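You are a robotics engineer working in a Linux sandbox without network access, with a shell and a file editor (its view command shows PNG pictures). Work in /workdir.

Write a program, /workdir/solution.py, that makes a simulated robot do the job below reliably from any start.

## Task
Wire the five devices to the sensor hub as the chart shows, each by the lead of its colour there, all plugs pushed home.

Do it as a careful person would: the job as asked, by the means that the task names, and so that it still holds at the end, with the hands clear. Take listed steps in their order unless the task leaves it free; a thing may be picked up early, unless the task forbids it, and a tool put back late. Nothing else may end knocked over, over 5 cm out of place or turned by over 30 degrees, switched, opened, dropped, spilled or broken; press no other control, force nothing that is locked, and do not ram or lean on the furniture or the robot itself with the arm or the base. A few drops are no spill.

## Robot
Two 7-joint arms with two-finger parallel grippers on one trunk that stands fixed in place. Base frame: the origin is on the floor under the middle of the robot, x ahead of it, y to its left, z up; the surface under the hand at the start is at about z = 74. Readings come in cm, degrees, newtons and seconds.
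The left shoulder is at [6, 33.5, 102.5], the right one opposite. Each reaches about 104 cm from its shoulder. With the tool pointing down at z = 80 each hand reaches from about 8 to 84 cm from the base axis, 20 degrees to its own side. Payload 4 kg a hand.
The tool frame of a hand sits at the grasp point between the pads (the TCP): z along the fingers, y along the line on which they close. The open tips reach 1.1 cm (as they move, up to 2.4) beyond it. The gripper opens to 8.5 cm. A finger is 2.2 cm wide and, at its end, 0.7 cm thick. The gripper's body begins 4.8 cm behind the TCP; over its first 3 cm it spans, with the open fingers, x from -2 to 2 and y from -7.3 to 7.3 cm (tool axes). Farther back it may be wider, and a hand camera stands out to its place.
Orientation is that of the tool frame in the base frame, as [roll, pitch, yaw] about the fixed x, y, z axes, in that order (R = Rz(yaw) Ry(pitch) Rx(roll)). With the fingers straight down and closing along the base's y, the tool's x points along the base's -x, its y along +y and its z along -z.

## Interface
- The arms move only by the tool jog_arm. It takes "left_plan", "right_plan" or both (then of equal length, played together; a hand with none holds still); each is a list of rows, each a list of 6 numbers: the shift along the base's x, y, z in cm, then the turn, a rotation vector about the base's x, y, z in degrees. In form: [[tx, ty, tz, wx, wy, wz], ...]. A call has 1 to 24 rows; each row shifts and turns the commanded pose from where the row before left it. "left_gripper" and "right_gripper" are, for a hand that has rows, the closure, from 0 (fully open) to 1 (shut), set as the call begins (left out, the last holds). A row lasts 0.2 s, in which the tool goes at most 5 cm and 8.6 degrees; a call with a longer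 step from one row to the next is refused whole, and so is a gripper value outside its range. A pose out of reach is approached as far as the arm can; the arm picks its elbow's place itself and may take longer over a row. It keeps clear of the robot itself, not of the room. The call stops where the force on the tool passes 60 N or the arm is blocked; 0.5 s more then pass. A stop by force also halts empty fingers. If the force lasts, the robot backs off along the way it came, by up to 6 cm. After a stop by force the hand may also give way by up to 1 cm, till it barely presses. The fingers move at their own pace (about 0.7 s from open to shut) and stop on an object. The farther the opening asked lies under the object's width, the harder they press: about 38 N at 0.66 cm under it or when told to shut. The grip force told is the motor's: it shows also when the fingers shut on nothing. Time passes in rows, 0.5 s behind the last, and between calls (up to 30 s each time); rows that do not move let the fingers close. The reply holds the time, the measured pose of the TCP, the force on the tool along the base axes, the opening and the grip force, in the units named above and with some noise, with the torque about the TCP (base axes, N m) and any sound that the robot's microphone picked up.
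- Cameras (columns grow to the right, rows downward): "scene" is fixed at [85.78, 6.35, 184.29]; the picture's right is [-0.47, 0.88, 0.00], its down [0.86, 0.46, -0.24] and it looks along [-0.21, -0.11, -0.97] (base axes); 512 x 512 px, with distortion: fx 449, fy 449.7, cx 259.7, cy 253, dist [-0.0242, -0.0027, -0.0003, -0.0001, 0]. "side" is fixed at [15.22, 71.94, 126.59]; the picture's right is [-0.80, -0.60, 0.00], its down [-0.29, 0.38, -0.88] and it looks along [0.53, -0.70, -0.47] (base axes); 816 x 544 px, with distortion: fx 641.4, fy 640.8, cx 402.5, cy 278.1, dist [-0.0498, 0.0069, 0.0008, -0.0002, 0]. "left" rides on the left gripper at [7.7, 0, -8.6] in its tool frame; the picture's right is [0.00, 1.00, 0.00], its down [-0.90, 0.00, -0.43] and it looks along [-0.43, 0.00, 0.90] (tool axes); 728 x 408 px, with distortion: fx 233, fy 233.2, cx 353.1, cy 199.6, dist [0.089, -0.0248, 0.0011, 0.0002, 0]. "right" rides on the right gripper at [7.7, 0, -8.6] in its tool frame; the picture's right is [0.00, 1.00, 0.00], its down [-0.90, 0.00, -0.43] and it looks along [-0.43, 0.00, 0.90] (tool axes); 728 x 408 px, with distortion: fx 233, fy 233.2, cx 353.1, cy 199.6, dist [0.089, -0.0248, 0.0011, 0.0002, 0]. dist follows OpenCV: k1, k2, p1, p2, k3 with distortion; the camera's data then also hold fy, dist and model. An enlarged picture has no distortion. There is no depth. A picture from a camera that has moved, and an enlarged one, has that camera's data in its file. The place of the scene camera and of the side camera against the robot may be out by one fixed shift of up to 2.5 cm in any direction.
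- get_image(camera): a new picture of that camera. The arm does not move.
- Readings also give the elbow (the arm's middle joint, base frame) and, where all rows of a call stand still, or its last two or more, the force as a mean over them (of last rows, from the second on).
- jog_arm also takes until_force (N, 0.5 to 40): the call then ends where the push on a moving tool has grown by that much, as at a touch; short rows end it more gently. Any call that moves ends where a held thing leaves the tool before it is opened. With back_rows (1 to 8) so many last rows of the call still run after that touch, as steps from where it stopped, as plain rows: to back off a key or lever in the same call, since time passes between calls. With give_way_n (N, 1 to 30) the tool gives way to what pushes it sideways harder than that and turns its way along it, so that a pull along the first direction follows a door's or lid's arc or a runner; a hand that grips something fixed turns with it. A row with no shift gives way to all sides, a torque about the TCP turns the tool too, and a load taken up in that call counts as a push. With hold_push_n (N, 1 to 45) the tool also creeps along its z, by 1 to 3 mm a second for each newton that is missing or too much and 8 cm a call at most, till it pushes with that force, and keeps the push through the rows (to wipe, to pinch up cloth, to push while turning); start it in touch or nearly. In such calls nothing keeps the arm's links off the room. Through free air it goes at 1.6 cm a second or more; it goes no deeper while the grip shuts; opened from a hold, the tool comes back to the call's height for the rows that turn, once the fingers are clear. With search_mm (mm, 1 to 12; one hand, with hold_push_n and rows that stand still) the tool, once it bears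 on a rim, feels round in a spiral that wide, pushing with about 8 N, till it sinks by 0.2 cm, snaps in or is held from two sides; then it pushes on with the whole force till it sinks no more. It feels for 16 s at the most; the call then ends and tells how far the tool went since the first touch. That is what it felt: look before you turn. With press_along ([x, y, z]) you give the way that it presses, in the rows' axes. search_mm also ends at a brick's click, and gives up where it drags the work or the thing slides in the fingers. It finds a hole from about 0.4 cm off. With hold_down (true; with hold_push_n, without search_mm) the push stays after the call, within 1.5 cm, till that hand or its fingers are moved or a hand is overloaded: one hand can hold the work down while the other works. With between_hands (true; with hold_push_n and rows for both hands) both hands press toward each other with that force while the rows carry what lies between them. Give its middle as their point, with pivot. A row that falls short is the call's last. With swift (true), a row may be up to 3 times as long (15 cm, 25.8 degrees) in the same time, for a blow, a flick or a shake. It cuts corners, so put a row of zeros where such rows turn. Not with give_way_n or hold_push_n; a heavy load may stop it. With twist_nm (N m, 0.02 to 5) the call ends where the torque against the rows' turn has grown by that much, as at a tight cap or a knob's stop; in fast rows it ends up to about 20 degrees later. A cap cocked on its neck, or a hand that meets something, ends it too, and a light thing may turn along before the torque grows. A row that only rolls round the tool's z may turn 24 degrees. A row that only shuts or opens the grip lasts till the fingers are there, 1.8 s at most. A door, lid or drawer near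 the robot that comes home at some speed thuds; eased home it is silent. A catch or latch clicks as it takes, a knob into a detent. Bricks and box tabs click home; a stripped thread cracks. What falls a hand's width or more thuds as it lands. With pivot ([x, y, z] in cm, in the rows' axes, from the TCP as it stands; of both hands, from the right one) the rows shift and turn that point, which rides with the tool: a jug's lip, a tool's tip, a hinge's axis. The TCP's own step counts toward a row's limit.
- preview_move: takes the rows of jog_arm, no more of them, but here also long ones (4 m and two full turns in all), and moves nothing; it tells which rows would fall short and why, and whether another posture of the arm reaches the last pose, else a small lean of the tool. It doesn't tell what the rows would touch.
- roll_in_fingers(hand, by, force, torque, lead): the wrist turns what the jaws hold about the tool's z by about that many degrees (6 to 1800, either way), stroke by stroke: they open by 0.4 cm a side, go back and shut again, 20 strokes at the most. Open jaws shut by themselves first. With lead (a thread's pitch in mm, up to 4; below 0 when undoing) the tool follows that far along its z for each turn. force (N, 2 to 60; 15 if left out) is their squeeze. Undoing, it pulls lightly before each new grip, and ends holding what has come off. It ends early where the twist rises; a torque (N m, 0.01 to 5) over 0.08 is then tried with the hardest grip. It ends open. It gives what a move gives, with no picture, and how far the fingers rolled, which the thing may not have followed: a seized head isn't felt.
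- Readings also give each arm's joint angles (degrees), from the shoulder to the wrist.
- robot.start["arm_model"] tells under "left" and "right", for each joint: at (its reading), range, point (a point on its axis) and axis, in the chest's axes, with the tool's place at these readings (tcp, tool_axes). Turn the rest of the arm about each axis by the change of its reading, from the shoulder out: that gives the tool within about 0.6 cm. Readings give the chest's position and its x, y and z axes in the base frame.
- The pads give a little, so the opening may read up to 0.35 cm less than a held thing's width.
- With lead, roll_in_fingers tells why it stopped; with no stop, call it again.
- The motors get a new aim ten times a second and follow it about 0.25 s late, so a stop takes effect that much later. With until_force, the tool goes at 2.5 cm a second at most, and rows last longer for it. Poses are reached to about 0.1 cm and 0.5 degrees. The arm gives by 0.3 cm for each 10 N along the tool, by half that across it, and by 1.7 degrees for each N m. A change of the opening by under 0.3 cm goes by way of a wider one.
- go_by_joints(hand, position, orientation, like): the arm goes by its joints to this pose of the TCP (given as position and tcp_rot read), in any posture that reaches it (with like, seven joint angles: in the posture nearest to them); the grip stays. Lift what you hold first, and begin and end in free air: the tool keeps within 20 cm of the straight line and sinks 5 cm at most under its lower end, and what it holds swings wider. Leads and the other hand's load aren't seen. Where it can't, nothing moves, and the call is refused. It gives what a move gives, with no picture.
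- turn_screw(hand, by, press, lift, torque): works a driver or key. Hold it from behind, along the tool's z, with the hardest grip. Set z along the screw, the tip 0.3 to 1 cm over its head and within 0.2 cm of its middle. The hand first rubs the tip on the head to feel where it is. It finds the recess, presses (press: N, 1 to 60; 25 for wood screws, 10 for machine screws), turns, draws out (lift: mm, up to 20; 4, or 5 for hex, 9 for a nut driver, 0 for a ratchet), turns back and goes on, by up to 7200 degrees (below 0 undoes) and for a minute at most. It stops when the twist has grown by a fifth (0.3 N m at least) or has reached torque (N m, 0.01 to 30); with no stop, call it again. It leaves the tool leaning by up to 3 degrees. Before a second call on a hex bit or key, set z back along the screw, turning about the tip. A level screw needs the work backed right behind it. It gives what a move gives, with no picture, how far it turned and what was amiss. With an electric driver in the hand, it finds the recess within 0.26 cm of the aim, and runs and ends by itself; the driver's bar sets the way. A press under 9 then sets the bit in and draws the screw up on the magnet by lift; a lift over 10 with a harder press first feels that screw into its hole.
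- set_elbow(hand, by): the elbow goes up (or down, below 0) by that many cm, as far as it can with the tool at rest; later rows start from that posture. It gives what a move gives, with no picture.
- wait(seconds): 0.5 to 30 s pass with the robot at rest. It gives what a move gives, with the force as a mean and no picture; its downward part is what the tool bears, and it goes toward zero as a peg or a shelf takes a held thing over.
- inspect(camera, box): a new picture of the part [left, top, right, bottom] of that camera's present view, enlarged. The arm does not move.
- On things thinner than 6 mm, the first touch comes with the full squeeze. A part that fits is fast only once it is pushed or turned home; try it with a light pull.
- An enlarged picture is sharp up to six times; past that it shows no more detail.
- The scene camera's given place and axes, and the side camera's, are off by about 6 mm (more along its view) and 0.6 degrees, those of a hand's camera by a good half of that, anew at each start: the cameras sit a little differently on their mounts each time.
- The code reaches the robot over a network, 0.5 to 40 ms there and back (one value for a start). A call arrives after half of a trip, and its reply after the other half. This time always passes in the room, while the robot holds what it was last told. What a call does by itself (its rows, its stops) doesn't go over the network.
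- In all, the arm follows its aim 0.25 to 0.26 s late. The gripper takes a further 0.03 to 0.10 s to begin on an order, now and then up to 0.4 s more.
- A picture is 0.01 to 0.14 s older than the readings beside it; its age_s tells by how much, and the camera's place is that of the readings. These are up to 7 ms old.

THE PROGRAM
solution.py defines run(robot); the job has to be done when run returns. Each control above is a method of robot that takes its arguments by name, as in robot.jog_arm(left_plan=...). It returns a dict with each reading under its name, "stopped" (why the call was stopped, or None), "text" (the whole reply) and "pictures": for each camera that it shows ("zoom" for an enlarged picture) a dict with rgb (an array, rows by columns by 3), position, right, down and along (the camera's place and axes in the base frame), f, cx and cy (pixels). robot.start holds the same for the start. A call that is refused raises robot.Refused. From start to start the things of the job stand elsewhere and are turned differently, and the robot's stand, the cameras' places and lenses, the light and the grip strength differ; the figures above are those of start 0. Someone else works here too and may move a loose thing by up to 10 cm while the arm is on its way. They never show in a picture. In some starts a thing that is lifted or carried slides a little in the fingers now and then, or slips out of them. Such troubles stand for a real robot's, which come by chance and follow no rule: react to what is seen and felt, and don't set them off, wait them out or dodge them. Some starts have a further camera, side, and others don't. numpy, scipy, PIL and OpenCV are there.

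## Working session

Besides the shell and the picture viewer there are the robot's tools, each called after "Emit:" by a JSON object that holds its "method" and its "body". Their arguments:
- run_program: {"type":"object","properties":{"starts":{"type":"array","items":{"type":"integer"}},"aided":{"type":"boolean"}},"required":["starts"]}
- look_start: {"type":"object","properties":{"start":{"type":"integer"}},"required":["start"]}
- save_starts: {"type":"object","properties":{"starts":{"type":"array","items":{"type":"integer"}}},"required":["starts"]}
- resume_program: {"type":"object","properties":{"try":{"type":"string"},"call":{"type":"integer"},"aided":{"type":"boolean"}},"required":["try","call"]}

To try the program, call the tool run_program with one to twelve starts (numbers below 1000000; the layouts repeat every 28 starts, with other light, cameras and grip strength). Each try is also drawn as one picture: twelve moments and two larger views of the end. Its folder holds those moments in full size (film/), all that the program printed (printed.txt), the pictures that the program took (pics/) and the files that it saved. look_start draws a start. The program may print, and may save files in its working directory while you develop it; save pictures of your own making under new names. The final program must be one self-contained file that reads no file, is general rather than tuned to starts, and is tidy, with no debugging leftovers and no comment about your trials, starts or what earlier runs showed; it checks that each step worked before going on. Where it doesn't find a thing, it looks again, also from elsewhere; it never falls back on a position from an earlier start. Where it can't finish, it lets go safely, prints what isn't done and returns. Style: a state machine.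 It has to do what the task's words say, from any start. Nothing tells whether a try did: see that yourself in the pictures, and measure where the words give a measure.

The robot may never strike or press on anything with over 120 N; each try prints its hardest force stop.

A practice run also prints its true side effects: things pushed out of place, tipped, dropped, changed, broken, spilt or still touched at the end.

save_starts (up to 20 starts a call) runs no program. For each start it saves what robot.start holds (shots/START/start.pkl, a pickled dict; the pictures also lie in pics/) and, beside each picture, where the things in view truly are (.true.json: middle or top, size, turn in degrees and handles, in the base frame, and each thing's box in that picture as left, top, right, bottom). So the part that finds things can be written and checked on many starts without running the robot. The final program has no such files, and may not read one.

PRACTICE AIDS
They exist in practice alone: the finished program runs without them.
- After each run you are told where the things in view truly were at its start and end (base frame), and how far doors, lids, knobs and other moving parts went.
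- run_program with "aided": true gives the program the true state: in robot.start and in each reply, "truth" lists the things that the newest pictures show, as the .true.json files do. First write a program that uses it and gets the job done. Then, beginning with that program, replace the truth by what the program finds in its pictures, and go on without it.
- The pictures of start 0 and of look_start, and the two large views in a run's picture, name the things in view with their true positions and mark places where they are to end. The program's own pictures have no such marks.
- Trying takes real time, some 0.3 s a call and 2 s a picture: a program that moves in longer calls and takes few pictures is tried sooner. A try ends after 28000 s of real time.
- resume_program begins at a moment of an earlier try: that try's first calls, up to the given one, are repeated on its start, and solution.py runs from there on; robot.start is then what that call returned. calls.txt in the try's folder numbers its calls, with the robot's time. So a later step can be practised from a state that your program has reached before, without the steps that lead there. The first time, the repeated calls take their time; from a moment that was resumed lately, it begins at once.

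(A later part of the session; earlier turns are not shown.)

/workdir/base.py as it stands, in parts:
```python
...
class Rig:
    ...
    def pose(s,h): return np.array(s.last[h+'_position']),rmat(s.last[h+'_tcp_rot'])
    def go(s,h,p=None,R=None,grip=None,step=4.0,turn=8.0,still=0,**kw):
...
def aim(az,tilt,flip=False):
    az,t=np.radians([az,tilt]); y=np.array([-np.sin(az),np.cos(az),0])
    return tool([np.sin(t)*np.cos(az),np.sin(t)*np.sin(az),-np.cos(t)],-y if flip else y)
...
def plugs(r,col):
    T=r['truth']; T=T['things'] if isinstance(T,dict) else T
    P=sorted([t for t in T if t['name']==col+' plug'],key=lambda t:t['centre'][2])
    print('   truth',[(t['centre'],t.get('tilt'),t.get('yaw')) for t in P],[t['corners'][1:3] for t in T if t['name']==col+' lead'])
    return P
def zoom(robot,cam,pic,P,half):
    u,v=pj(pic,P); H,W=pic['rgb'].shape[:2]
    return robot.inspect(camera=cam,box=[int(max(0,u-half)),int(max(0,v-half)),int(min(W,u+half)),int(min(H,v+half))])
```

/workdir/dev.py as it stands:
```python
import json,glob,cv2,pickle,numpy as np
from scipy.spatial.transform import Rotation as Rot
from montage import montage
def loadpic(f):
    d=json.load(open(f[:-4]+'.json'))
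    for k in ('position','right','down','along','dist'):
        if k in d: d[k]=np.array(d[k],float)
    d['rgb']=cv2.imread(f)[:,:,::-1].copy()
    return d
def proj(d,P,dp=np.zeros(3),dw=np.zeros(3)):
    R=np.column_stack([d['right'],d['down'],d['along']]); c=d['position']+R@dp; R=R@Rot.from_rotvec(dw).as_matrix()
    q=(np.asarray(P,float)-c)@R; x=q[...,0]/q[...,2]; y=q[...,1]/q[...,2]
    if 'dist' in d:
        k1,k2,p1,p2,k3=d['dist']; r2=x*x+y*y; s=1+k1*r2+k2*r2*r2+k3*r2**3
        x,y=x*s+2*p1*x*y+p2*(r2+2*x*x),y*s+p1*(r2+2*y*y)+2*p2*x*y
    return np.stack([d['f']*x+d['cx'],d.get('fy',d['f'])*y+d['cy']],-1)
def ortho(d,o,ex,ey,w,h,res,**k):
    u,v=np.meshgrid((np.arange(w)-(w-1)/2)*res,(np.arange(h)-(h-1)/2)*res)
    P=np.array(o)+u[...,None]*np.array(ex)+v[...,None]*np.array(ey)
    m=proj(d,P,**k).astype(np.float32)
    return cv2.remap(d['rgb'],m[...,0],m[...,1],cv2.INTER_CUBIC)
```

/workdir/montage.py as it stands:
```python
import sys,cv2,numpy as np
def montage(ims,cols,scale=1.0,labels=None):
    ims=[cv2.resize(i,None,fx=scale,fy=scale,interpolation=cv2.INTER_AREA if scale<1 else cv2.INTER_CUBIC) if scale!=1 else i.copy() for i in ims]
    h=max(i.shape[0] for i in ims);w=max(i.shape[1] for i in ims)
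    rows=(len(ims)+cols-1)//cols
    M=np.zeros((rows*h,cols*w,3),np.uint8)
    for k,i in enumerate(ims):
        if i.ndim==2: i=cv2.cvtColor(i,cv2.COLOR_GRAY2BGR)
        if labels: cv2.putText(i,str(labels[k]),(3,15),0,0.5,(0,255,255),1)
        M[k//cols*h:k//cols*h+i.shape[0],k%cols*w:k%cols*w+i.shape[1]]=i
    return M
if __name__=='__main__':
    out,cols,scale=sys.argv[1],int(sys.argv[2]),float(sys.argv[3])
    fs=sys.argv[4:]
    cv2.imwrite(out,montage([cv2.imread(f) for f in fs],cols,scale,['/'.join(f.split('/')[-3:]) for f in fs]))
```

View /workdir/v/a.png

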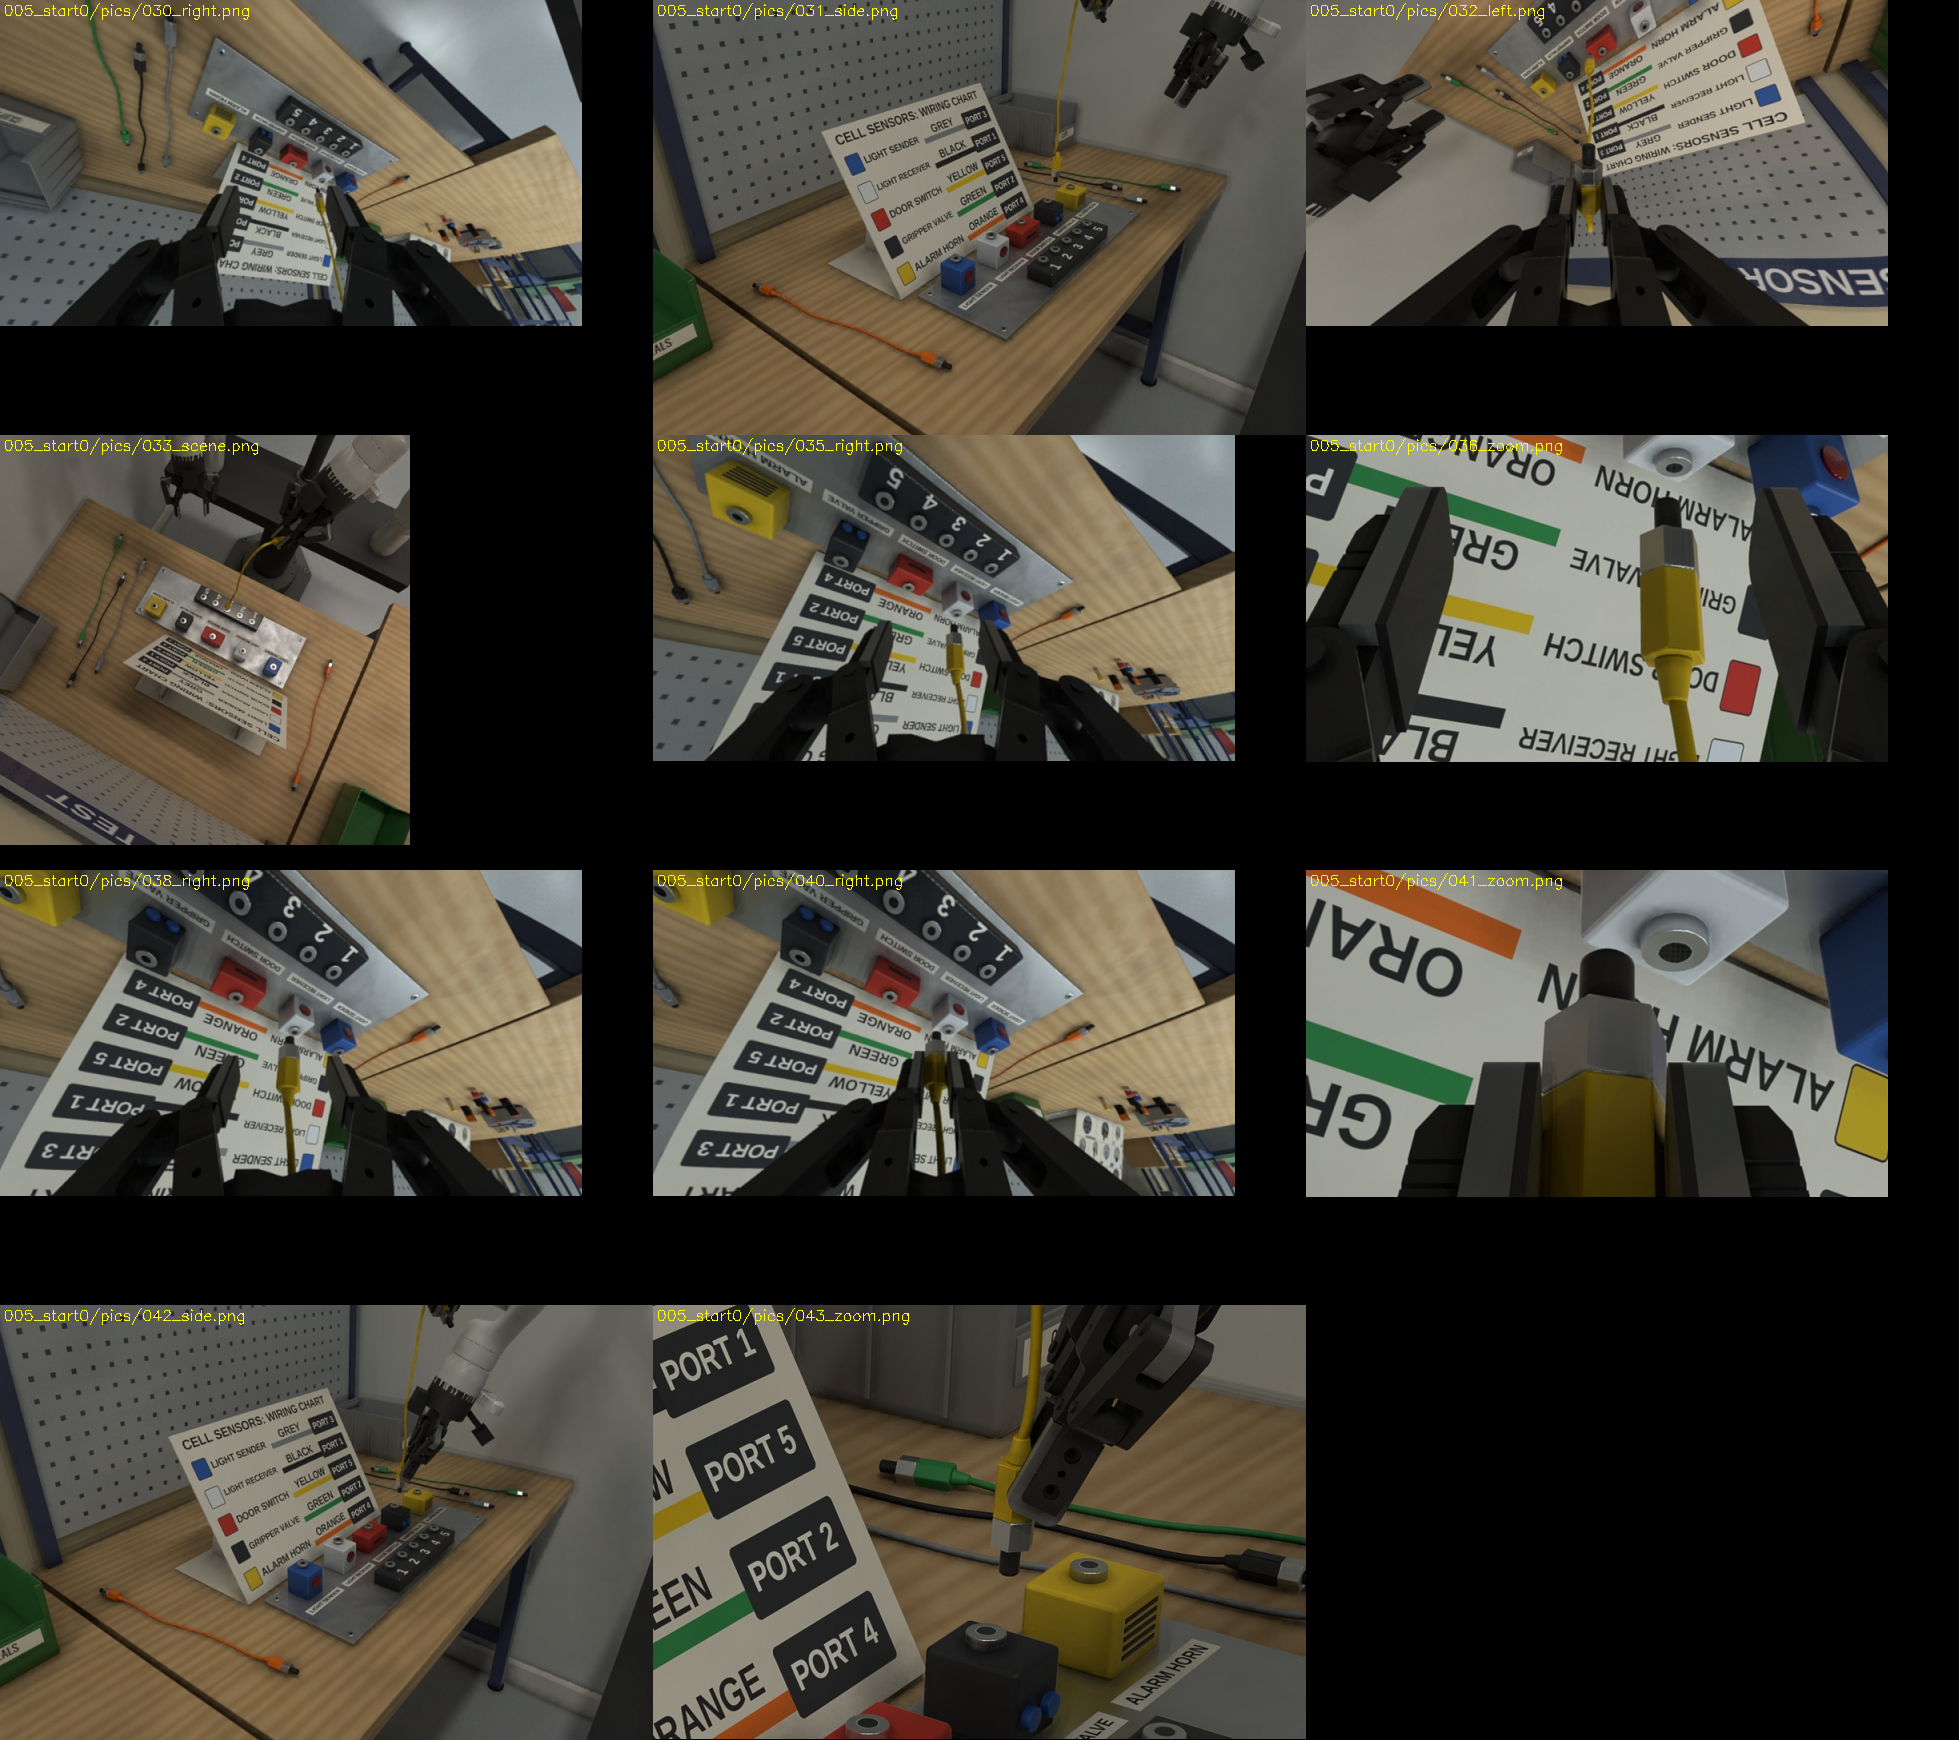

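```bash
cd /workdir; cat base.py > solution.py; cat >> solution.py <<'E'
def run(robot):
    g=Rig(robot)
    g.last=robot.wait(seconds=0.5)
    p,R=g.pose('right'); tip=R.T@(np.array([55.3,-0.3,88.9])-p); print('tip in tool',tip)
    g.go('left',[48,8,102],aim(-35,35),step=3)
    R=aim(15,25); S=np.array([52.98,-10.9,78.88])
    g.go('right',S+[0,0,1.0]-R@tip,R,step=3)
    for i in range(2): g.go('right',S+[0,0,0.6]-R@tip,R,still=1)
    r=robot.get_image(camera='right'); plugs(r,'yellow'); zoom(robot,'right',r['pictures']['right'],S,36)
    r=robot.get_image(camera='side'); zoom(robot,'side',r['pictures']['side'],S,60)
    for i in range(13):
        r=robot.jog_arm(right_plan=[[0,0,-0.2,0,0,0],[0]*6,[0]*6]); g.last=r
        p,R=g.pose('right'); print((p+R@tip-S).round(2),r['right_wrist_force'],r['right_ft_torque'],r['stopped'],[ (k,v) for k,v in r.items() if 'sound' in k or 'hear' in k or 'mic' in k])
        if r['right_wrist_force'][2]>25: break
    print(r['text'][-500:])
    r=robot.get_image(camera='right'); plugs(r,'yellow'); zoom(robot,'right',r['pictures']['right'],S,36)
    r=robot.get_image(camera='side'); zoom(robot,'side',r['pictures']['side'],S,60)
    for i in range(9):
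        r=robot.jog_arm(right_plan=[[0,0,0.25,0,0,0],[0]*6,[0]*6]); g.last=r
        p,R=g.pose('right'); print((p+R@tip-S).round(2),r['right_wrist_force'],r['right_ft_torque'],r['stopped'],[ (k,v) for k,v in r.items() if 'sound' in k or 'hear' in k or 'mic' in k])
    r=robot.get_image(camera='right'); plugs(r,'yellow')
E
```

```text
(no output)
```

Emit:
{"method": "resume_program", "body": {"try": "runs/005_start0", "call": 39, "aided": true}}

```text
start 0: the program ran to its end; ended at 66 s after 36 calls; force stops 0; side effects: sw yellow lead a is still touched; sw yellow lead b is still touched; picture: runs/006_start0/film.png
truly, at the start (base frame, cm): grey lead middle [69.1, -31.7, 74.3]; grey plug middle [51.9, -34.2, 74.7], turned -159.0 degrees; grey plug middle [86.3, -29.2, 74.7], turned -156.0 degrees; black lead middle [76.6, -35.8, 74.3]; black plug middle [59.3, -37.5, 74.7], turned -161.0 degrees; black plug middle [93.9, -34.2, 74.7], turned -161.0 degrees; yellow lead middle [60.4, 30.2, 74.3]; yellow plug middle [43.1, 29.3, 74.7], turned -165.0 degrees; yellow plug middle [77.8, 31.1, 74.7], turned -155.0 degrees; green lead middle [64.9, -41.9, 74.3]; green plug middle [47.8, -45.4, 74.7], turned -155.0 degrees; green plug middle [81.9, -38.4, 74.7], turned -155.0 degrees; orange lead middle [71.2, 35.8, 74.3]; orange plug middle [53.9, 33.4, 74.7], turned -160.0 degrees; orange plug middle [88.4, 38.2, 74.7], turned -150.0 degrees; wiring chart middle [77.6, 4.8, 87.3], turned -90.0 degrees
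truly, at the end (base frame, cm): grey lead middle [69.1, -31.7, 74.3]; grey plug middle [51.9, -34.2, 74.7], turned -159.0 degrees; grey plug middle [86.3, -29.2, 74.7], turned -156.0 degrees; black lead middle [76.6, -35.8, 74.3]; black plug middle [59.3, -37.5, 74.7], turned -161.0 degrees; black plug middle [93.9, -34.2, 74.7], turned -161.0 degrees; yellow lead middle [54.4, -3.5, 95.9]; yellow plug middle [48.1, 7.7, 100.2], turned -13.0 degrees; yellow plug middle [53.4, -10.6, 82.0], turned -76.0 degrees; green lead middle [64.9, -41.9, 74.3]; green plug middle [47.8, -45.4, 74.7], turned -155.0 degrees; green plug middle [81.9, -38.4, 74.7], turned -155.0 degrees; orange lead middle [71.2, 35.8, 74.3]; orange plug middle [53.9, 33.4, 74.7], turned -160.0 degrees; orange plug middle [88.4, 38.2, 74.7], turned -150.0 degrees; wiring chart middle [77.6, 4.8, 87.3], turned -90.0 degrees
3.0 [51.65, -11.18, 84.57] [-179.8, 25.1, -164.9] F [-0.1, 0.3, -0.1] op 1.52 37.5 None
go right t 40.4 real 1.2 [51.65, -11.19, 84.55] [179.6, 25.0, -165.1] F [0.3, -0.4, 0.6] op 1.52 37.6 None
   truth [([53.4, -10.7, 82.3], 2, -78.0), ([48.1, 7.7, 100.2], 54, -14.0)] [[[50.7, 6.0, 102.2], [49.8, 6.5, 101.7]]]
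[0.   0.06 0.42] [0.0, -0.1, -0.7] [0.01, -0.01, 0.0] None []
[-0.01  0.06  0.22] [0.2, -0.8, -0.1] [0.01, 0.02, -0.01] None []
[0.   0.07 0.01] [-0.5, 0.4, 0.3] [0.02, 0.03, -0.02] None []
[ 0.01  0.06 -0.23] [-0.2, 0.0, -0.1] [0.01, 0.0, -0.01] None []
[ 0.04  0.03 -0.43] [0.0, 0.5, -0.2] [-0.01, 0.02, 0.0] None []
[ 0.03  0.15 -0.56] [0.5, -0.1, -0.7] [-0.02, 0.03, 0.03] None []
[ 0.06  0.14 -0.73] [0.5, 0.1, 1.3] [0.0, -0.03, -0.03] None []
[ 0.05  0.15 -0.74] [-2.7, -1.1, 5.5] [-0.05, -0.05, -0.01] None []
[ 0.09  0.17 -0.74] [-2.1, -1.2, 9.6] [-0.04, -0.04, -0.04] None []
[ 0.13  0.18 -0.75] [-0.8, -1.7, 13.2] [-0.05, -0.16, 0.02] None []
[ 0.17  0.21 -0.77] [-3.3, -2.8, 16.4] [-0.01, -0.18, -0.02] None []
[ 0.3   0.24 -0.76] [-1.9, -1.7, 18.7] [0.04, -0.23, -0.01] None []
[ 0.37  0.29 -0.77] [-0.8, -2.1, 21.7] [0.04, -0.23, -0.02] None []
tion: [51.89, -10.97, 83.19]
right_tcp_rot: [179.7, 26.3, -165.1]
right_wrist_force: [-0.8, -2.1, 21.7]
right_mean force: [-1.98, -1.38, 21.16]
right_ft_torque: [0.04, -0.23, -0.02]
right_opening: 1.52
right_grip_force: 38.2
right_joint angles: [-1.0, 40.3, -43.6, 117.8, 88.2, 32.2, 86.9]
right_elbow: [32.97, -34.13, 134.86]
right joints allow a turn about the tool's z of: [360.0, -80.0]
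chest position: [-0.04, -0.01, 102.47]
chest axes: [[1.0, 0.0, 0.0004], [0.0, 1.0, 0.0], [-0.0004, 0.0, 1.0]]
   truth [([53.6, -10.5, 81.0], 1, -76.0), ([48.1, 7.7, 100.2], 54, -13.0)] [[[50.6, 6.0, 102.2], [49.8, 6.5, 101.7]]]
[ 0.36  0.27 -0.76] [0.4, -1.0, 16.5] [0.06, -0.24, 0.02] None []
[ 0.36  0.28 -0.76] [1.3, -0.1, 11.4] [0.06, -0.24, -0.01] None []
[ 0.3   0.25 -0.76] [2.7, 0.9, 7.8] [0.06, -0.24, 0.02] None []
[ 0.09  0.19 -0.76] [2.4, 0.2, 3.5] [0.05, -0.14, 0.01] None []
[-0.    0.06 -0.75] [0.3, -0.6, -0.1] [0.01, -0.02, 0.02] None []
[ 0.05  0.1  -0.44] [0.3, -0.6, 0.3] [-0.04, 0.01, 0.0] None []
[ 0.05  0.11 -0.25] [-0.8, -0.9, 0.4] [0.03, 0.03, 0.03] None []
[ 0.03  0.11 -0.  ] [-0.4, 1.0, 0.2] [-0.03, -0.01, -0.02] None []
[-0.01  0.14  0.29] [0.0, -0.4, 0.9] [-0.01, 0.06, -0.01] None []
   truth [([53.4, -10.6, 82.0], 1, -76.0), ([48.1, 7.7, 100.2], 54, -13.0)] [[[50.7, 6.1, 102.2], [49.8, 6.5, 101.7]]]
```

```bash
cd /workdir; head -c 700 runs/006_start0/printed.txt; python3 montage.py v/a.png 2 0.8 $(ls runs/006_start0/pics/*zoom.png | tail -4)
```

```text
tip in tool [ 0.90500094 -0.05763755  5.21883619]
go left t 36.8 real 6.1 [47.75, 7.9, 102.05] [179.9, 35.0, 144.8] F [0.7, -0.1, -0.2] op 1.65 37.7 None
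go right t 38.5 real 4.4 [51.57, -11.37, 85.1] [-179.8, 25.1, -164.9] F [-0.2, -0.7, -0.3] op 1.52 38.3 None
go right t 39.4 real 3.0 [51.65, -11.18, 84.57] [-179.8, 25.1, -164.9] F [-0.1, 0.3, -0.1] op 1.52 37.5 None
go right t 40.4 real 1.2 [51.65, -11.19, 84.55] [179.6, 25.0, -165.1] F [0.3, -0.4, 0.6] op 1.52 37.6 None
   truth [([53.4, -10.7, 82.3], 2, -78.0), ([48.1, 7.7, 100.2], 54, -14.0)] [[[50.7, 6.0, 102.2], [49.8, 6.5, 101.7]]]
[0.   0.06 0.42] [0.0, -0.1, -0.7] [0.01, -0.01, 0.0] None []
[-0.01  0.06  0.22] [0.2, -0.8, -0.1] [0
```

View /workdir/v/a.png

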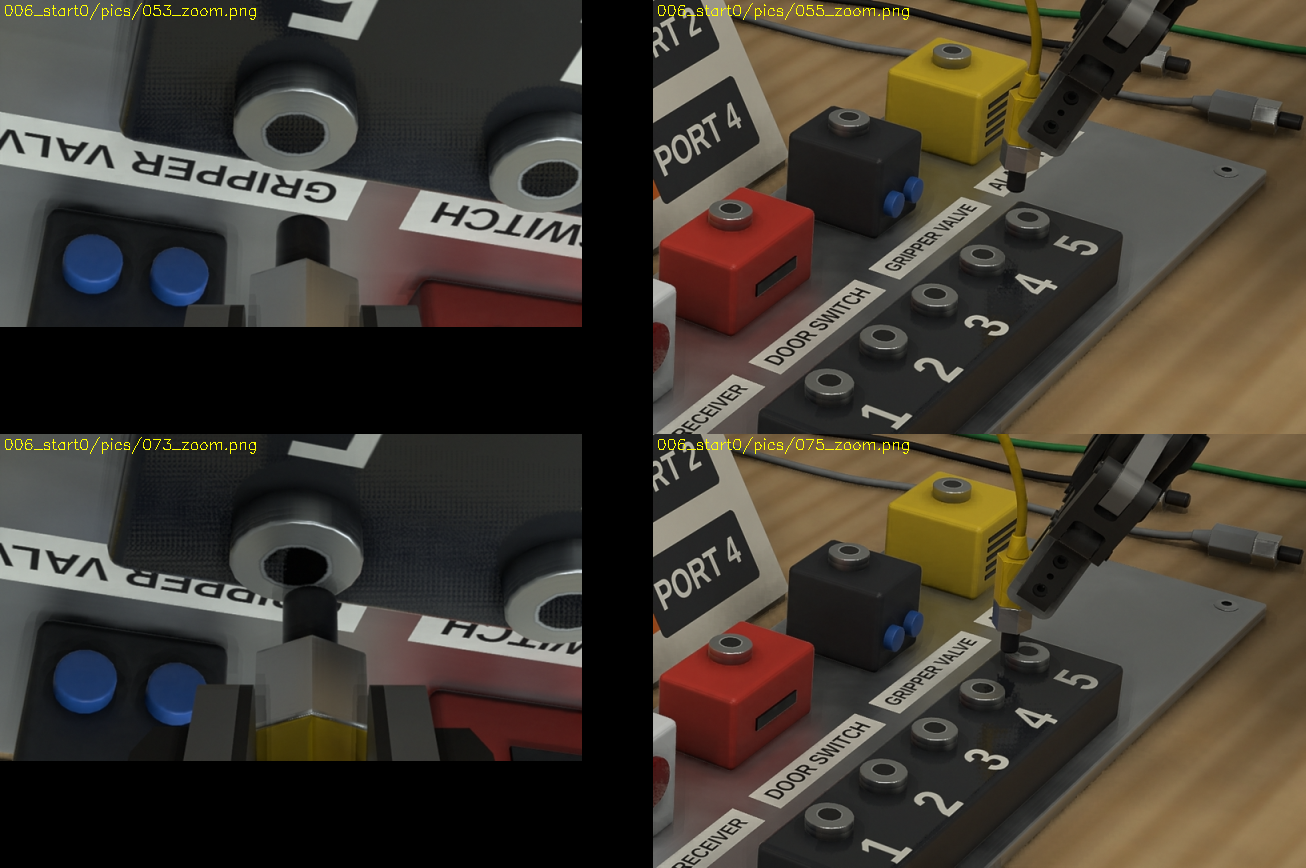

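```bash
cd /workdir; cat > ba1.py <<'E'
from dev import *
from scipy.optimize import least_squares
np.set_printoptions(suppress=True,precision=2)
fs=sorted(glob.glob('runs/004_start0/pics/*left.png'))[-6:]+['runs/003_start0/pics/%s_left.png'%k for k in ('000','010','015','012')]+['runs/005_start0/pics/032_left.png']
D=[loadpic(f) for f in fs]
vis=[[0,1,2,3,4,5,6,8,9],[0,1,2,3,4,5,7,8],range(10),range(9),range(10),[0,1,2],[0,1,2,3,4,5,6,7,8],[0,1,2,3,4,6,7,9],[0,1,2,3,4,5,6,7,8,9],[0,1,2,3,4],[6,7,9]]
x=np.load('ba0.npy'); obs={i:{k:None for k in v} for i,v in enumerate(vis)}
def fit(x0):
    def res(x):
        P=x[6:].reshape(-1,3); r=[]
        for i,o in obs.items():
            for k,uv in o.items(): r+=list(proj(D[i],P[k],x[:3],x[3:6])-uv)
        return np.r_[r,x[:3]/0.5*0.1,x[3:6]/0.006*0.1]
    s=least_squares(res,x0,loss='soft_l1',f_scale=0.2); print(np.sqrt(np.mean(s.fun**2)),s.x[:3].round(2),np.degrees(s.x[3:6]).round(2)); return s.x
for it in range(4):
    P=x[6:].reshape(-1,3); tiles=[]
    for i,o in obs.items():
        for k in o:
            t=ortho(D[i],P[k],[1,0,0],[0,1,0],101,101,0.03,dp=x[:3],dw=x[3:6]); g=t.astype(np.float32).mean(2)
            gx=cv2.Sobel(g,cv2.CV_32F,1,0);gy=cv2.Sobel(g,cv2.CV_32F,0,1)
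            u,v=np.meshgrid(np.arange(-22,23),np.arange(-22,23)); r=np.hypot(u,v)+1e-6; w=np.exp(-((r*0.03-0.45)/0.05)**2).astype(np.float32)
            m=np.hypot(gx,gy)+20
            sc=cv2.filter2D(gx/np.sqrt(m),-1,(w*u/r).astype(np.float32))+cv2.filter2D(gy/np.sqrt(m),-1,(w*v/r).astype(np.float32))
            sc=cv2.resize(sc[20:81,20:81],(610,610),interpolation=cv2.INTER_CUBIC); a,b=np.unravel_index(sc.argmax(),sc.shape)
            o[k]=proj(D[i],P[k]+np.array([b-304.5,a-304.5,0])*0.003,x[:3],x[3:6]); tiles.append(t[:,:,::-1])
    x=fit(x)
P=x[6:].reshape(-1,3); print(P.round(2))
cv2.imwrite('v/a.png',montage(tiles,14,0.8))
np.save('ba1.npy',x)
E
python3 ba1.py
```

```text
0.11539059879921948 [0.01 0.18 0.35] [-0.2   0.1   0.06]
0.11684804584745907 [0.   0.18 0.34] [-0.2   0.11  0.06]
0.11584561827686458 [0.01 0.18 0.35] [-0.2   0.1   0.06]
0.11709288425306247 [0.01 0.18 0.34] [-0.2   0.1   0.06]
[[ 52.97   5.88  78.35]
 [ 52.96   1.69  78.35]
 [ 52.97  -2.51  78.33]
 [ 52.96  -6.7   78.35]
 [ 52.96 -10.89  78.34]
 [ 62.96  17.43  80.6 ]
 [ 62.96   7.46  80.57]
 [ 62.95  -2.52  79.18]
 [ 62.93 -12.49  79.79]
 [ 62.91 -22.47  79.58]]
```

```bash
cd /workdir; cat base.py > solution.py; cat >> solution.py <<'E'
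def snd(r): return [l for l in r['text'].split('\n') if not any(l.startswith(k) for k in ('t:','left','right','chest','truth'))]
def run(robot):
    g=Rig(robot)
    g.last=robot.wait(seconds=0.5)
    g.go('left',[48,8,102],aim(-35,35),step=3)
    R=aim(15,25); S=np.array([52.96,-10.89,78.3]); tip=np.array([0.55,0,5.35])
    g.go('right',S+[0,0,1.5]-R@tip,R,step=3,still=2)
    r=robot.get_image(camera='right'); P=plugs(r,'yellow')
    p,R1=g.pose('right'); tip=R1.T@(np.array(P[0]['centre'])-[0,0,2.8]-p); print(tip)
    for i in range(2): g.go('right',S+[0,0,0.4]-R@tip,R,still=1)
    for i in range(16):
        r=robot.jog_arm(right_plan=[[0,0,-0.2,0,0,0],[0]*6,[0]*6]); g.last=r
        p,R=g.pose('right'); print((p+R@tip-S).round(2),r['right_mean force'],r['right_ft_torque'],r['stopped'],snd(r))
        if r['right_wrist_force'][2]>25: break
    r=robot.get_image(camera='right'); plugs(r,'yellow'); zoom(robot,'right',r['pictures']['right'],S,36)
    r=robot.get_image(camera='side'); zoom(robot,'side',r['pictures']['side'],S,60)
    for i in range(13):
        r=robot.jog_arm(right_plan=[[0,0,0.25,0,0,0],[0]*6,[0]*6]); g.last=r
        p,R=g.pose('right'); print((p+R@tip-S).round(2),r['right_mean force'],r['right_ft_torque'],r['stopped'],snd(r))
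    r=robot.get_image(camera='right'); plugs(r,'yellow')
E
```

```text
(no output)
```

Emit:
{"method": "resume_program", "body": {"try": "runs/005_start0", "call": 39, "aided": true}}

```text
start 0: the program ran to its end; ended at 67 s after 34 calls; force stops 0; side effects: sw yellow lead a is still touched; sw yellow lead b is still touched; picture: runs/007_start0/film.png
truly, at the start (base frame, cm): grey lead middle [69.1, -31.7, 74.3]; grey plug middle [51.9, -34.2, 74.7], turned -159.0 degrees; grey plug middle [86.3, -29.2, 74.7], turned -156.0 degrees; black lead middle [76.6, -35.8, 74.3]; black plug middle [59.3, -37.5, 74.7], turned -161.0 degrees; black plug middle [93.9, -34.2, 74.7], turned -161.0 degrees; yellow lead middle [60.4, 30.2, 74.3]; yellow plug middle [43.1, 29.3, 74.7], turned -165.0 degrees; yellow plug middle [77.8, 31.1, 74.7], turned -155.0 degrees; green lead middle [64.9, -41.9, 74.3]; green plug middle [47.8, -45.4, 74.7], turned -155.0 degrees; green plug middle [81.9, -38.4, 74.7], turned -155.0 degrees; orange lead middle [71.2, 35.8, 74.3]; orange plug middle [53.9, 33.4, 74.7], turned -160.0 degrees; orange plug middle [88.4, 38.2, 74.7], turned -150.0 degrees; wiring chart middle [77.6, 4.8, 87.3], turned -90.0 degrees
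truly, at the end (base frame, cm): grey lead middle [69.1, -31.7, 74.3]; grey plug middle [51.9, -34.2, 74.7], turned -159.0 degrees; grey plug middle [86.3, -29.2, 74.7], turned -156.0 degrees; black lead middle [76.6, -35.8, 74.3]; black plug middle [59.3, -37.5, 74.7], turned -161.0 degrees; black plug middle [93.9, -34.2, 74.7], turned -161.0 degrees; yellow lead middle [54.4, -3.8, 96.5]; yellow plug middle [48.2, 7.6, 100.2], turned -33.0 degrees; yellow plug middle [53.0, -10.7, 82.8], turned -75.0 degrees; green lead middle [64.9, -41.9, 74.3]; green plug middle [47.8, -45.4, 74.7], turned -155.0 degrees; green plug middle [81.9, -38.4, 74.7], turned -155.0 degrees; orange lead middle [71.2, 35.8, 74.3]; orange plug middle [53.9, 33.4, 74.7], turned -160.0 degrees; orange plug middle [88.4, 38.2, 74.7], turned -150.0 degrees; wiring chart middle [77.6, 4.8, 87.3], turned -90.0 degrees
go left t 36.6 real 4.6 [47.76, 7.91, 102.04] [179.9, 35.1, 144.8] F [-0.3, -0.6, 1.3] op 1.72 37.4 None
go right t 38.6 real 4.2 [51.25, -11.52, 84.91] [-179.8, 25.2, -165.0] F [-0.2, 0.9, 0.2] op 1.52 37.9 None
   truth [([53.0, -11.1, 82.7], 2, -78.0), ([48.2, 7.6, 100.2], 55, -33.0)] [[[50.8, 6.0, 102.1], [49.9, 6.4, 101.7]]]
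[ 0.50530325 -0.02874656  5.2993247 ]
go right t 39.6 real 2.0 [51.15, -11.31, 83.71] [179.7, 25.1, -165.2] F [-0.4, -0.1, -0.4] op 1.52 37.4 None
go right t 40.5 real 1.6 [51.29, -11.33, 83.7] [-179.9, 24.9, -164.7] F [0.5, -0.5, 0.2] op 1.52 38.2 None
[ 0.08 -0.01  0.26] [-0.14, -0.08, -0.08] [0.01, 0.0, -0.01] None []
[0.05 0.   0.07] [0.17, 0.2, -0.05] [0.0, -0.01, -0.02] None []
[ 0.08  0.04 -0.06] [0.06, -0.96, 2.01] [-0.04, -0.08, 0.0] None []
[ 0.09  0.06 -0.06] [-0.7, -1.69, 6.48] [-0.06, -0.09, -0.02] None []
[ 0.15  0.1  -0.07] [-2.51, -2.07, 10.2] [-0.05, -0.07, -0.04] None []
[ 0.2   0.1  -0.07] [-2.16, -2.04, 13.75] [-0.01, -0.21, -0.04] None []
[ 0.25  0.13 -0.07] [-2.68, -2.0, 16.6] [-0.02, -0.23, -0.03] None []
[ 0.29  0.17 -0.09] [-3.33, -2.34, 20.36] [-0.03, -0.25, -0.04] None []
[ 0.35  0.21 -0.1 ] [-2.6, -2.72, 23.09] [0.0, -0.27, -0.05] None []
[ 0.48  0.24 -0.16] [-2.31, -2.52, 25.0] [-0.01, -0.37, -0.06] None []
   truth [([53.3, -10.6, 81.0], 2, -75.0), ([48.2, 7.7, 100.2], 55, -33.0)] [[[50.7, 6.0, 102.1], [49.9, 6.4, 101.7]]]
[ 0.47  0.26 -0.15] [-0.43, -1.85, 21.03] [0.01, -0.35, -0.03] None []
[ 0.46  0.26 -0.15] [0.47, -1.19, 16.8] [0.0, -0.34, 0.01] None []
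[ 0.45  0.26 -0.15] [1.94, 0.02, 11.6] [0.04, -0.27, 0.0] None []
[ 0.39  0.22 -0.15] [2.19, 1.17, 6.41] [0.09, -0.2, 0.04] None []
[ 0.07  0.02 -0.34] [0.86, 0.09, 2.97] [-0.05, 0.0, 0.0] None []
[ 0.01  0.07 -0.07] [0.21, -0.24, -0.14] [-0.01, 0.0, -0.03] None []
[0.02 0.1  0.27] [-0.06, -0.16, -0.14] [0.01, 0.0, 0.01] None []
[0.06 0.07 0.47] [0.16, -0.23, -0.31] [0.01, 0.0, 0.01] None []
[0.07 0.08 0.66] [0.09, -0.16, 0.15] [-0.01, 0.02, -0.02] None []
[0.13 0.12 0.97] [0.05, 0.12, 0.11] [0.01, 0.02, 0.01] None []
[0.13 0.12 1.15] [-0.35, 0.32, 0.29] [0.02, -0.02, 0.0] None []
[0.11 0.13 1.46] [-0.23, -0.27, 0.1] [-0.01, 0.03, -0.01] None []
[0.12 0.12 1.65] [-0.24, 0.08, 0.07] [-0.02, 0.03, 0.02] None []
   truth [([53.0, -10.7, 82.8], 2, -75.0), ([48.2, 7.6, 100.2], 55, -33.0)] [[[50.8, 6.0, 102.1], [49.9, 6.4, 101.7]]]
```

```bash
cd /workdir; d=$(ls -d runs/* | tail -1); head -c 1500 $d/printed.txt; python3 montage.py v/a.png 2 0.8 $(ls $d/pics/*zoom.png | tail -2)
```

```text
go left t 36.6 real 4.6 [47.76, 7.91, 102.04] [179.9, 35.1, 144.8] F [-0.3, -0.6, 1.3] op 1.72 37.4 None
go right t 38.6 real 4.2 [51.25, -11.52, 84.91] [-179.8, 25.2, -165.0] F [-0.2, 0.9, 0.2] op 1.52 37.9 None
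   truth [([53.0, -11.1, 82.7], 2, -78.0), ([48.2, 7.6, 100.2], 55, -33.0)] [[[50.8, 6.0, 102.1], [49.9, 6.4, 101.7]]]
[ 0.50530325 -0.02874656  5.2993247 ]
go right t 39.6 real 2.0 [51.15, -11.31, 83.71] [179.7, 25.1, -165.2] F [-0.4, -0.1, -0.4] op 1.52 37.4 None
go right t 40.5 real 1.6 [51.29, -11.33, 83.7] [-179.9, 24.9, -164.7] F [0.5, -0.5, 0.2] op 1.52 38.2 None
[ 0.08 -0.01  0.26] [-0.14, -0.08, -0.08] [0.01, 0.0, -0.01] None []
[0.05 0.   0.07] [0.17, 0.2, -0.05] [0.0, -0.01, -0.02] None []
[ 0.08  0.04 -0.06] [0.06, -0.96, 2.01] [-0.04, -0.08, 0.0] None []
[ 0.09  0.06 -0.06] [-0.7, -1.69, 6.48] [-0.06, -0.09, -0.02] None []
[ 0.15  0.1  -0.07] [-2.51, -2.07, 10.2] [-0.05, -0.07, -0.04] None []
[ 0.2   0.1  -0.07] [-2.16, -2.04, 13.75] [-0.01, -0.21, -0.04] None []
[ 0.25  0.13 -0.07] [-2.68, -2.0, 16.6] [-0.02, -0.23, -0.03] None []
[ 0.29  0.17 -0.09] [-3.33, -2.34, 20.36] [-0.03, -0.25, -0.04] None []
[ 0.35  0.21 -0.1 ] [-2.6, -2.72, 23.09] [0.0, -0.27, -0.05] None []
[ 0.48  0.24 -0.16] [-2.31, -2.52, 25.0] [-0.01, -0.37, -0.06] None []
   truth [([53.3, -10.6, 81.0], 2, -75.0), ([48.2, 7.7, 100.2], 55, -33.0)] [[[50.7, 6.0, 102.1], [49.9, 6.4, 101.7]]]
[ 0.47  0.26 -0.15] [-0.43, -1.85, 21.03] [0.01, -0.35, -0.03] None []
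[ 0.46  0.26 -0.15] [0.47, -
```

View /workdir/v/a.png

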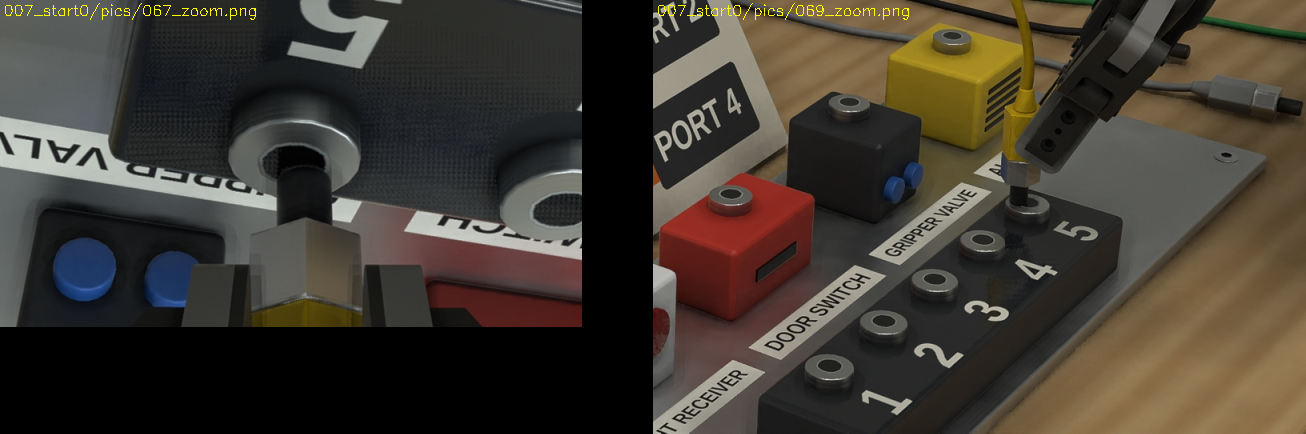

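```bash
cd /workdir; cat >> base.py <<'E'
def snd(r): return [l for l in r['text'].split('\n') if not any(l.startswith(k) for k in ('t:','left_','right_','chest','truth','left joints','right joints'))]
E
cat base.py > solution.py; cat >> solution.py <<'E'
def run(robot):
    g=Rig(robot)
    g.last=robot.wait(seconds=0.5)
    R=aim(15,25); S=np.array([52.96,-10.89,78.3]); tip=np.array([0.505,-0.03,5.3])
    for i in range(2): g.go('right',S+[0,0,0.2]-R@tip,R,still=1)
    def rep(r):
        g.last=r; p,R=g.pose('right'); print(r['t'],(p+R@tip-S).round(2),r['right_wrist_force'],r['right_ft_torque'],r['stopped'],snd(r))
    rep(robot.jog_arm(right_plan=[[0]*6]*4,hold_push_n=15,search_mm=4,press_along=[0,0,-1]))
    r=robot.get_image(camera='right'); plugs(r,'yellow'); zoom(robot,'right',r['pictures']['right'],S,36)
    r=robot.get_image(camera='side'); zoom(robot,'side',r['pictures']['side'],S,60)
    for i in range(8):
        r=robot.jog_arm(right_plan=[[0,0,-0.2,0,0,0],[0]*6,[0]*6]); rep(r)
        if r['right_wrist_force'][2]>28: break
    r=robot.get_image(camera='right'); plugs(r,'yellow'); zoom(robot,'right',r['pictures']['right'],S,36)
    r=robot.get_image(camera='side'); zoom(robot,'side',r['pictures']['side'],S,60)
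    for i in range(14):
        rep(robot.jog_arm(right_plan=[[0,0,0.25,0,0,0],[0]*6,[0]*6]))
    r=robot.get_image(camera='right'); plugs(r,'yellow')
E
```

```text
(no output)
```

Emit:
{"method": "resume_program", "body": {"try": "runs/007_start0", "call": 43, "aided": true}}

```text
start 0: the program ran to its end; ended at 71 s after 35 calls; force stops 0; side effects: sw yellow lead a is still touched; sw yellow lead b is still touched; picture: runs/008_start0/film.png
truly, at the start (base frame, cm): grey lead middle [69.1, -31.7, 74.3]; grey plug middle [51.9, -34.2, 74.7], turned -159.0 degrees; grey plug middle [86.3, -29.2, 74.7], turned -156.0 degrees; black lead middle [76.6, -35.8, 74.3]; black plug middle [59.3, -37.5, 74.7], turned -161.0 degrees; black plug middle [93.9, -34.2, 74.7], turned -161.0 degrees; yellow lead middle [60.4, 30.2, 74.3]; yellow plug middle [43.1, 29.3, 74.7], turned -165.0 degrees; yellow plug middle [77.8, 31.1, 74.7], turned -155.0 degrees; green lead middle [64.9, -41.9, 74.3]; green plug middle [47.8, -45.4, 74.7], turned -155.0 degrees; green plug middle [81.9, -38.4, 74.7], turned -155.0 degrees; orange lead middle [71.2, 35.8, 74.3]; orange plug middle [53.9, 33.4, 74.7], turned -160.0 degrees; orange plug middle [88.4, 38.2, 74.7], turned -150.0 degrees; wiring chart middle [77.6, 4.8, 87.3], turned -90.0 degrees
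truly, at the end (base frame, cm): grey lead middle [69.1, -31.7, 74.3]; grey plug middle [51.9, -34.2, 74.7], turned -159.0 degrees; grey plug middle [86.3, -29.2, 74.7], turned -156.0 degrees; black lead middle [76.6, -35.8, 74.3]; black plug middle [59.3, -37.5, 74.7], turned -161.0 degrees; black plug middle [93.9, -34.2, 74.7], turned -161.0 degrees; yellow lead middle [53.9, -3.9, 95.9]; yellow plug middle [48.2, 7.6, 100.2], turned -33.0 degrees; yellow plug middle [52.8, -10.9, 81.9], turned -75.0 degrees; green lead middle [64.9, -41.9, 74.3]; green plug middle [47.8, -45.4, 74.7], turned -155.0 degrees; green plug middle [81.9, -38.4, 74.7], turned -155.0 degrees; orange lead middle [71.2, 35.8, 74.3]; orange plug middle [53.9, 33.4, 74.7], turned -160.0 degrees; orange plug middle [88.4, 38.2, 74.7], turned -150.0 degrees; wiring chart middle [77.6, 4.8, 87.3], turned -90.0 degrees
 25.0, -165.3] F [-0.7, 1.2, -0.3] op 1.54 37.5 None
go right t 41.5 real 1.6 [51.23, -11.31, 83.64] [-179.7, 25.1, -164.6] F [-0.3, -0.2, -0.5] op 1.54 38.1 None
45.3 [ 0.01 -0.04 -1.23] [0.4, -0.2, -0.7] [0.04, -0.01, -0.02] stopped in row 4 (right hand): it sank and bears again, or is held from two sides; the commanded pose is now the measured one ['the right tool went since the first touch: [-0.09, -0.01, -1.14]', 'heard: snap', 'stopped in row 4 (right hand): it sank and bears again, or is held from two sides; the commanded pose is now the measured one']
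   truth [([52.9, -10.9, 79.8], 1, -76.0), ([48.2, 7.6, 100.2], 55, -33.0)] [[[50.8, 5.9, 102.1], [49.9, 6.4, 101.7]]]
46.6 [ 0.01 -0.04 -1.22] [-0.4, -1.1, 4.4] [0.04, -0.06, 0.01] None []
47.8 [ 0.02 -0.04 -1.22] [-1.7, -1.3, 7.4] [0.02, -0.04, -0.03] None []
48.9 [ 0.01 -0.04 -1.22] [-3.0, -3.2, 11.0] [0.01, -0.07, -0.06] None []
50.1 [ 0.04 -0.03 -1.23] [-3.7, -1.7, 15.8] [0.02, -0.11, -0.04] None []
51.2 [ 0.08 -0.03 -1.23] [-5.1, -3.4, 18.4] [0.02, -0.15, -0.06] None []
52.4 [ 0.1  -0.03 -1.24] [-5.9, -3.7, 21.0] [0.04, -0.2, -0.05] None []
53.5 [ 0.16 -0.01 -1.27] [-5.9, -4.9, 24.4] [0.06, -0.27, -0.04] None []
54.6 [ 0.21 -0.   -1.39] [-7.3, -4.2, 26.7] [0.05, -0.34, -0.06] None []
   truth [([52.9, -10.9, 79.8], 1, -76.0), ([48.1, 7.6, 100.2], 55, -33.0)] [[[50.7, 5.9, 102.1], [49.9, 6.4, 101.7]]]
56.0 [ 0.21  0.01 -1.39] [-5.1, -3.6, 22.2] [0.05, -0.27, -0.05] None []
57.2 [ 0.2   0.   -1.39] [-3.7, -4.0, 18.8] [0.05, -0.29, -0.07] None []
58.3 [ 0.2  -0.01 -1.39] [0.1, -2.6, 12.6] [0.03, -0.28, -0.01] None []
59.5 [ 0.19 -0.01 -1.38] [-0.5, -2.4, 8.5] [0.03, -0.21, -0.04] None []
60.6 [ 0.18 -0.02 -1.37] [1.4, 0.3, 3.7] [0.07, -0.17, 0.02] None []
61.7 [ 0.17 -0.01 -1.37] [4.0, 0.8, 0.6] [0.05, -0.13, 0.01] None []
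62.9 [ 0.11 -0.03 -1.36] [6.0, 1.4, -0.8] [0.02, -0.12, 0.02] None []
64.0 [ 0.08 -0.03 -1.33] [4.5, 3.0, -3.4] [0.08, -0.09, 0.02] None []
65.2 [ 0.07 -0.04 -1.02] [4.0, 2.3, -2.6] [0.07, 0.01, 0.04] None []
66.3 [ 0.08 -0.03 -0.31] [2.7, 0.8, 0.3] [0.07, -0.03, 0.02] None ['heard: pop']
67.4 [ 0.02 -0.04 -0.08] [0.2, 0.0, 0.6] [0.01, -0.01, -0.03] None []
68.6 [ 0.04 -0.04  0.16] [-0.1, 0.4, -0.7] [0.01, -0.01, 0.01] None []
69.7 [ 0.   -0.05  0.47] [0.2, 0.3, 0.1] [0.0, 0.02, 0.01] None []
70.9 [ 0.01 -0.01  0.65] [0.1, -0.2, -0.3] [-0.04, 0.05, 0.03] None []
   truth [([52.8, -10.9, 81.9], 1, -75.0), ([48.2, 7.6, 100.2], 55, -33.0)] [[[50.8, 6.0, 102.1], [49.9, 6.4, 101.7]]]
```

```bash
cd /workdir; d=$(ls -d runs/* | tail -1); head -c 1200 $d/printed.txt; python3 montage.py v/a.png 2 0.7 $(ls $d/pics/*zoom.png | tail -4)
```

```text
go right t 40.6 real 2.3 [51.22, -11.29, 83.41] [179.7, 25.0, -165.3] F [-0.7, 1.2, -0.3] op 1.54 37.5 None
go right t 41.5 real 1.6 [51.23, -11.31, 83.64] [-179.7, 25.1, -164.6] F [-0.3, -0.2, -0.5] op 1.54 38.1 None
45.3 [ 0.01 -0.04 -1.23] [0.4, -0.2, -0.7] [0.04, -0.01, -0.02] stopped in row 4 (right hand): it sank and bears again, or is held from two sides; the commanded pose is now the measured one ['the right tool went since the first touch: [-0.09, -0.01, -1.14]', 'heard: snap', 'stopped in row 4 (right hand): it sank and bears again, or is held from two sides; the commanded pose is now the measured one']
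   truth [([52.9, -10.9, 79.8], 1, -76.0), ([48.2, 7.6, 100.2], 55, -33.0)] [[[50.8, 5.9, 102.1], [49.9, 6.4, 101.7]]]
46.6 [ 0.01 -0.04 -1.22] [-0.4, -1.1, 4.4] [0.04, -0.06, 0.01] None []
47.8 [ 0.02 -0.04 -1.22] [-1.7, -1.3, 7.4] [0.02, -0.04, -0.03] None []
48.9 [ 0.01 -0.04 -1.22] [-3.0, -3.2, 11.0] [0.01, -0.07, -0.06] None []
50.1 [ 0.04 -0.03 -1.23] [-3.7, -1.7, 15.8] [0.02, -0.11, -0.04] None []
51.2 [ 0.08 -0.03 -1.23] [-5.1, -3.4, 18.4] [0.02, -0.15, -0.06] None []
52.4 [ 0.1  -0.03 -1.24] [-5.9, -3.7, 21.0] [0.04, -0.2, -0.05] None []
53.5 [ 0.16 -0.01 -1.27] [
```

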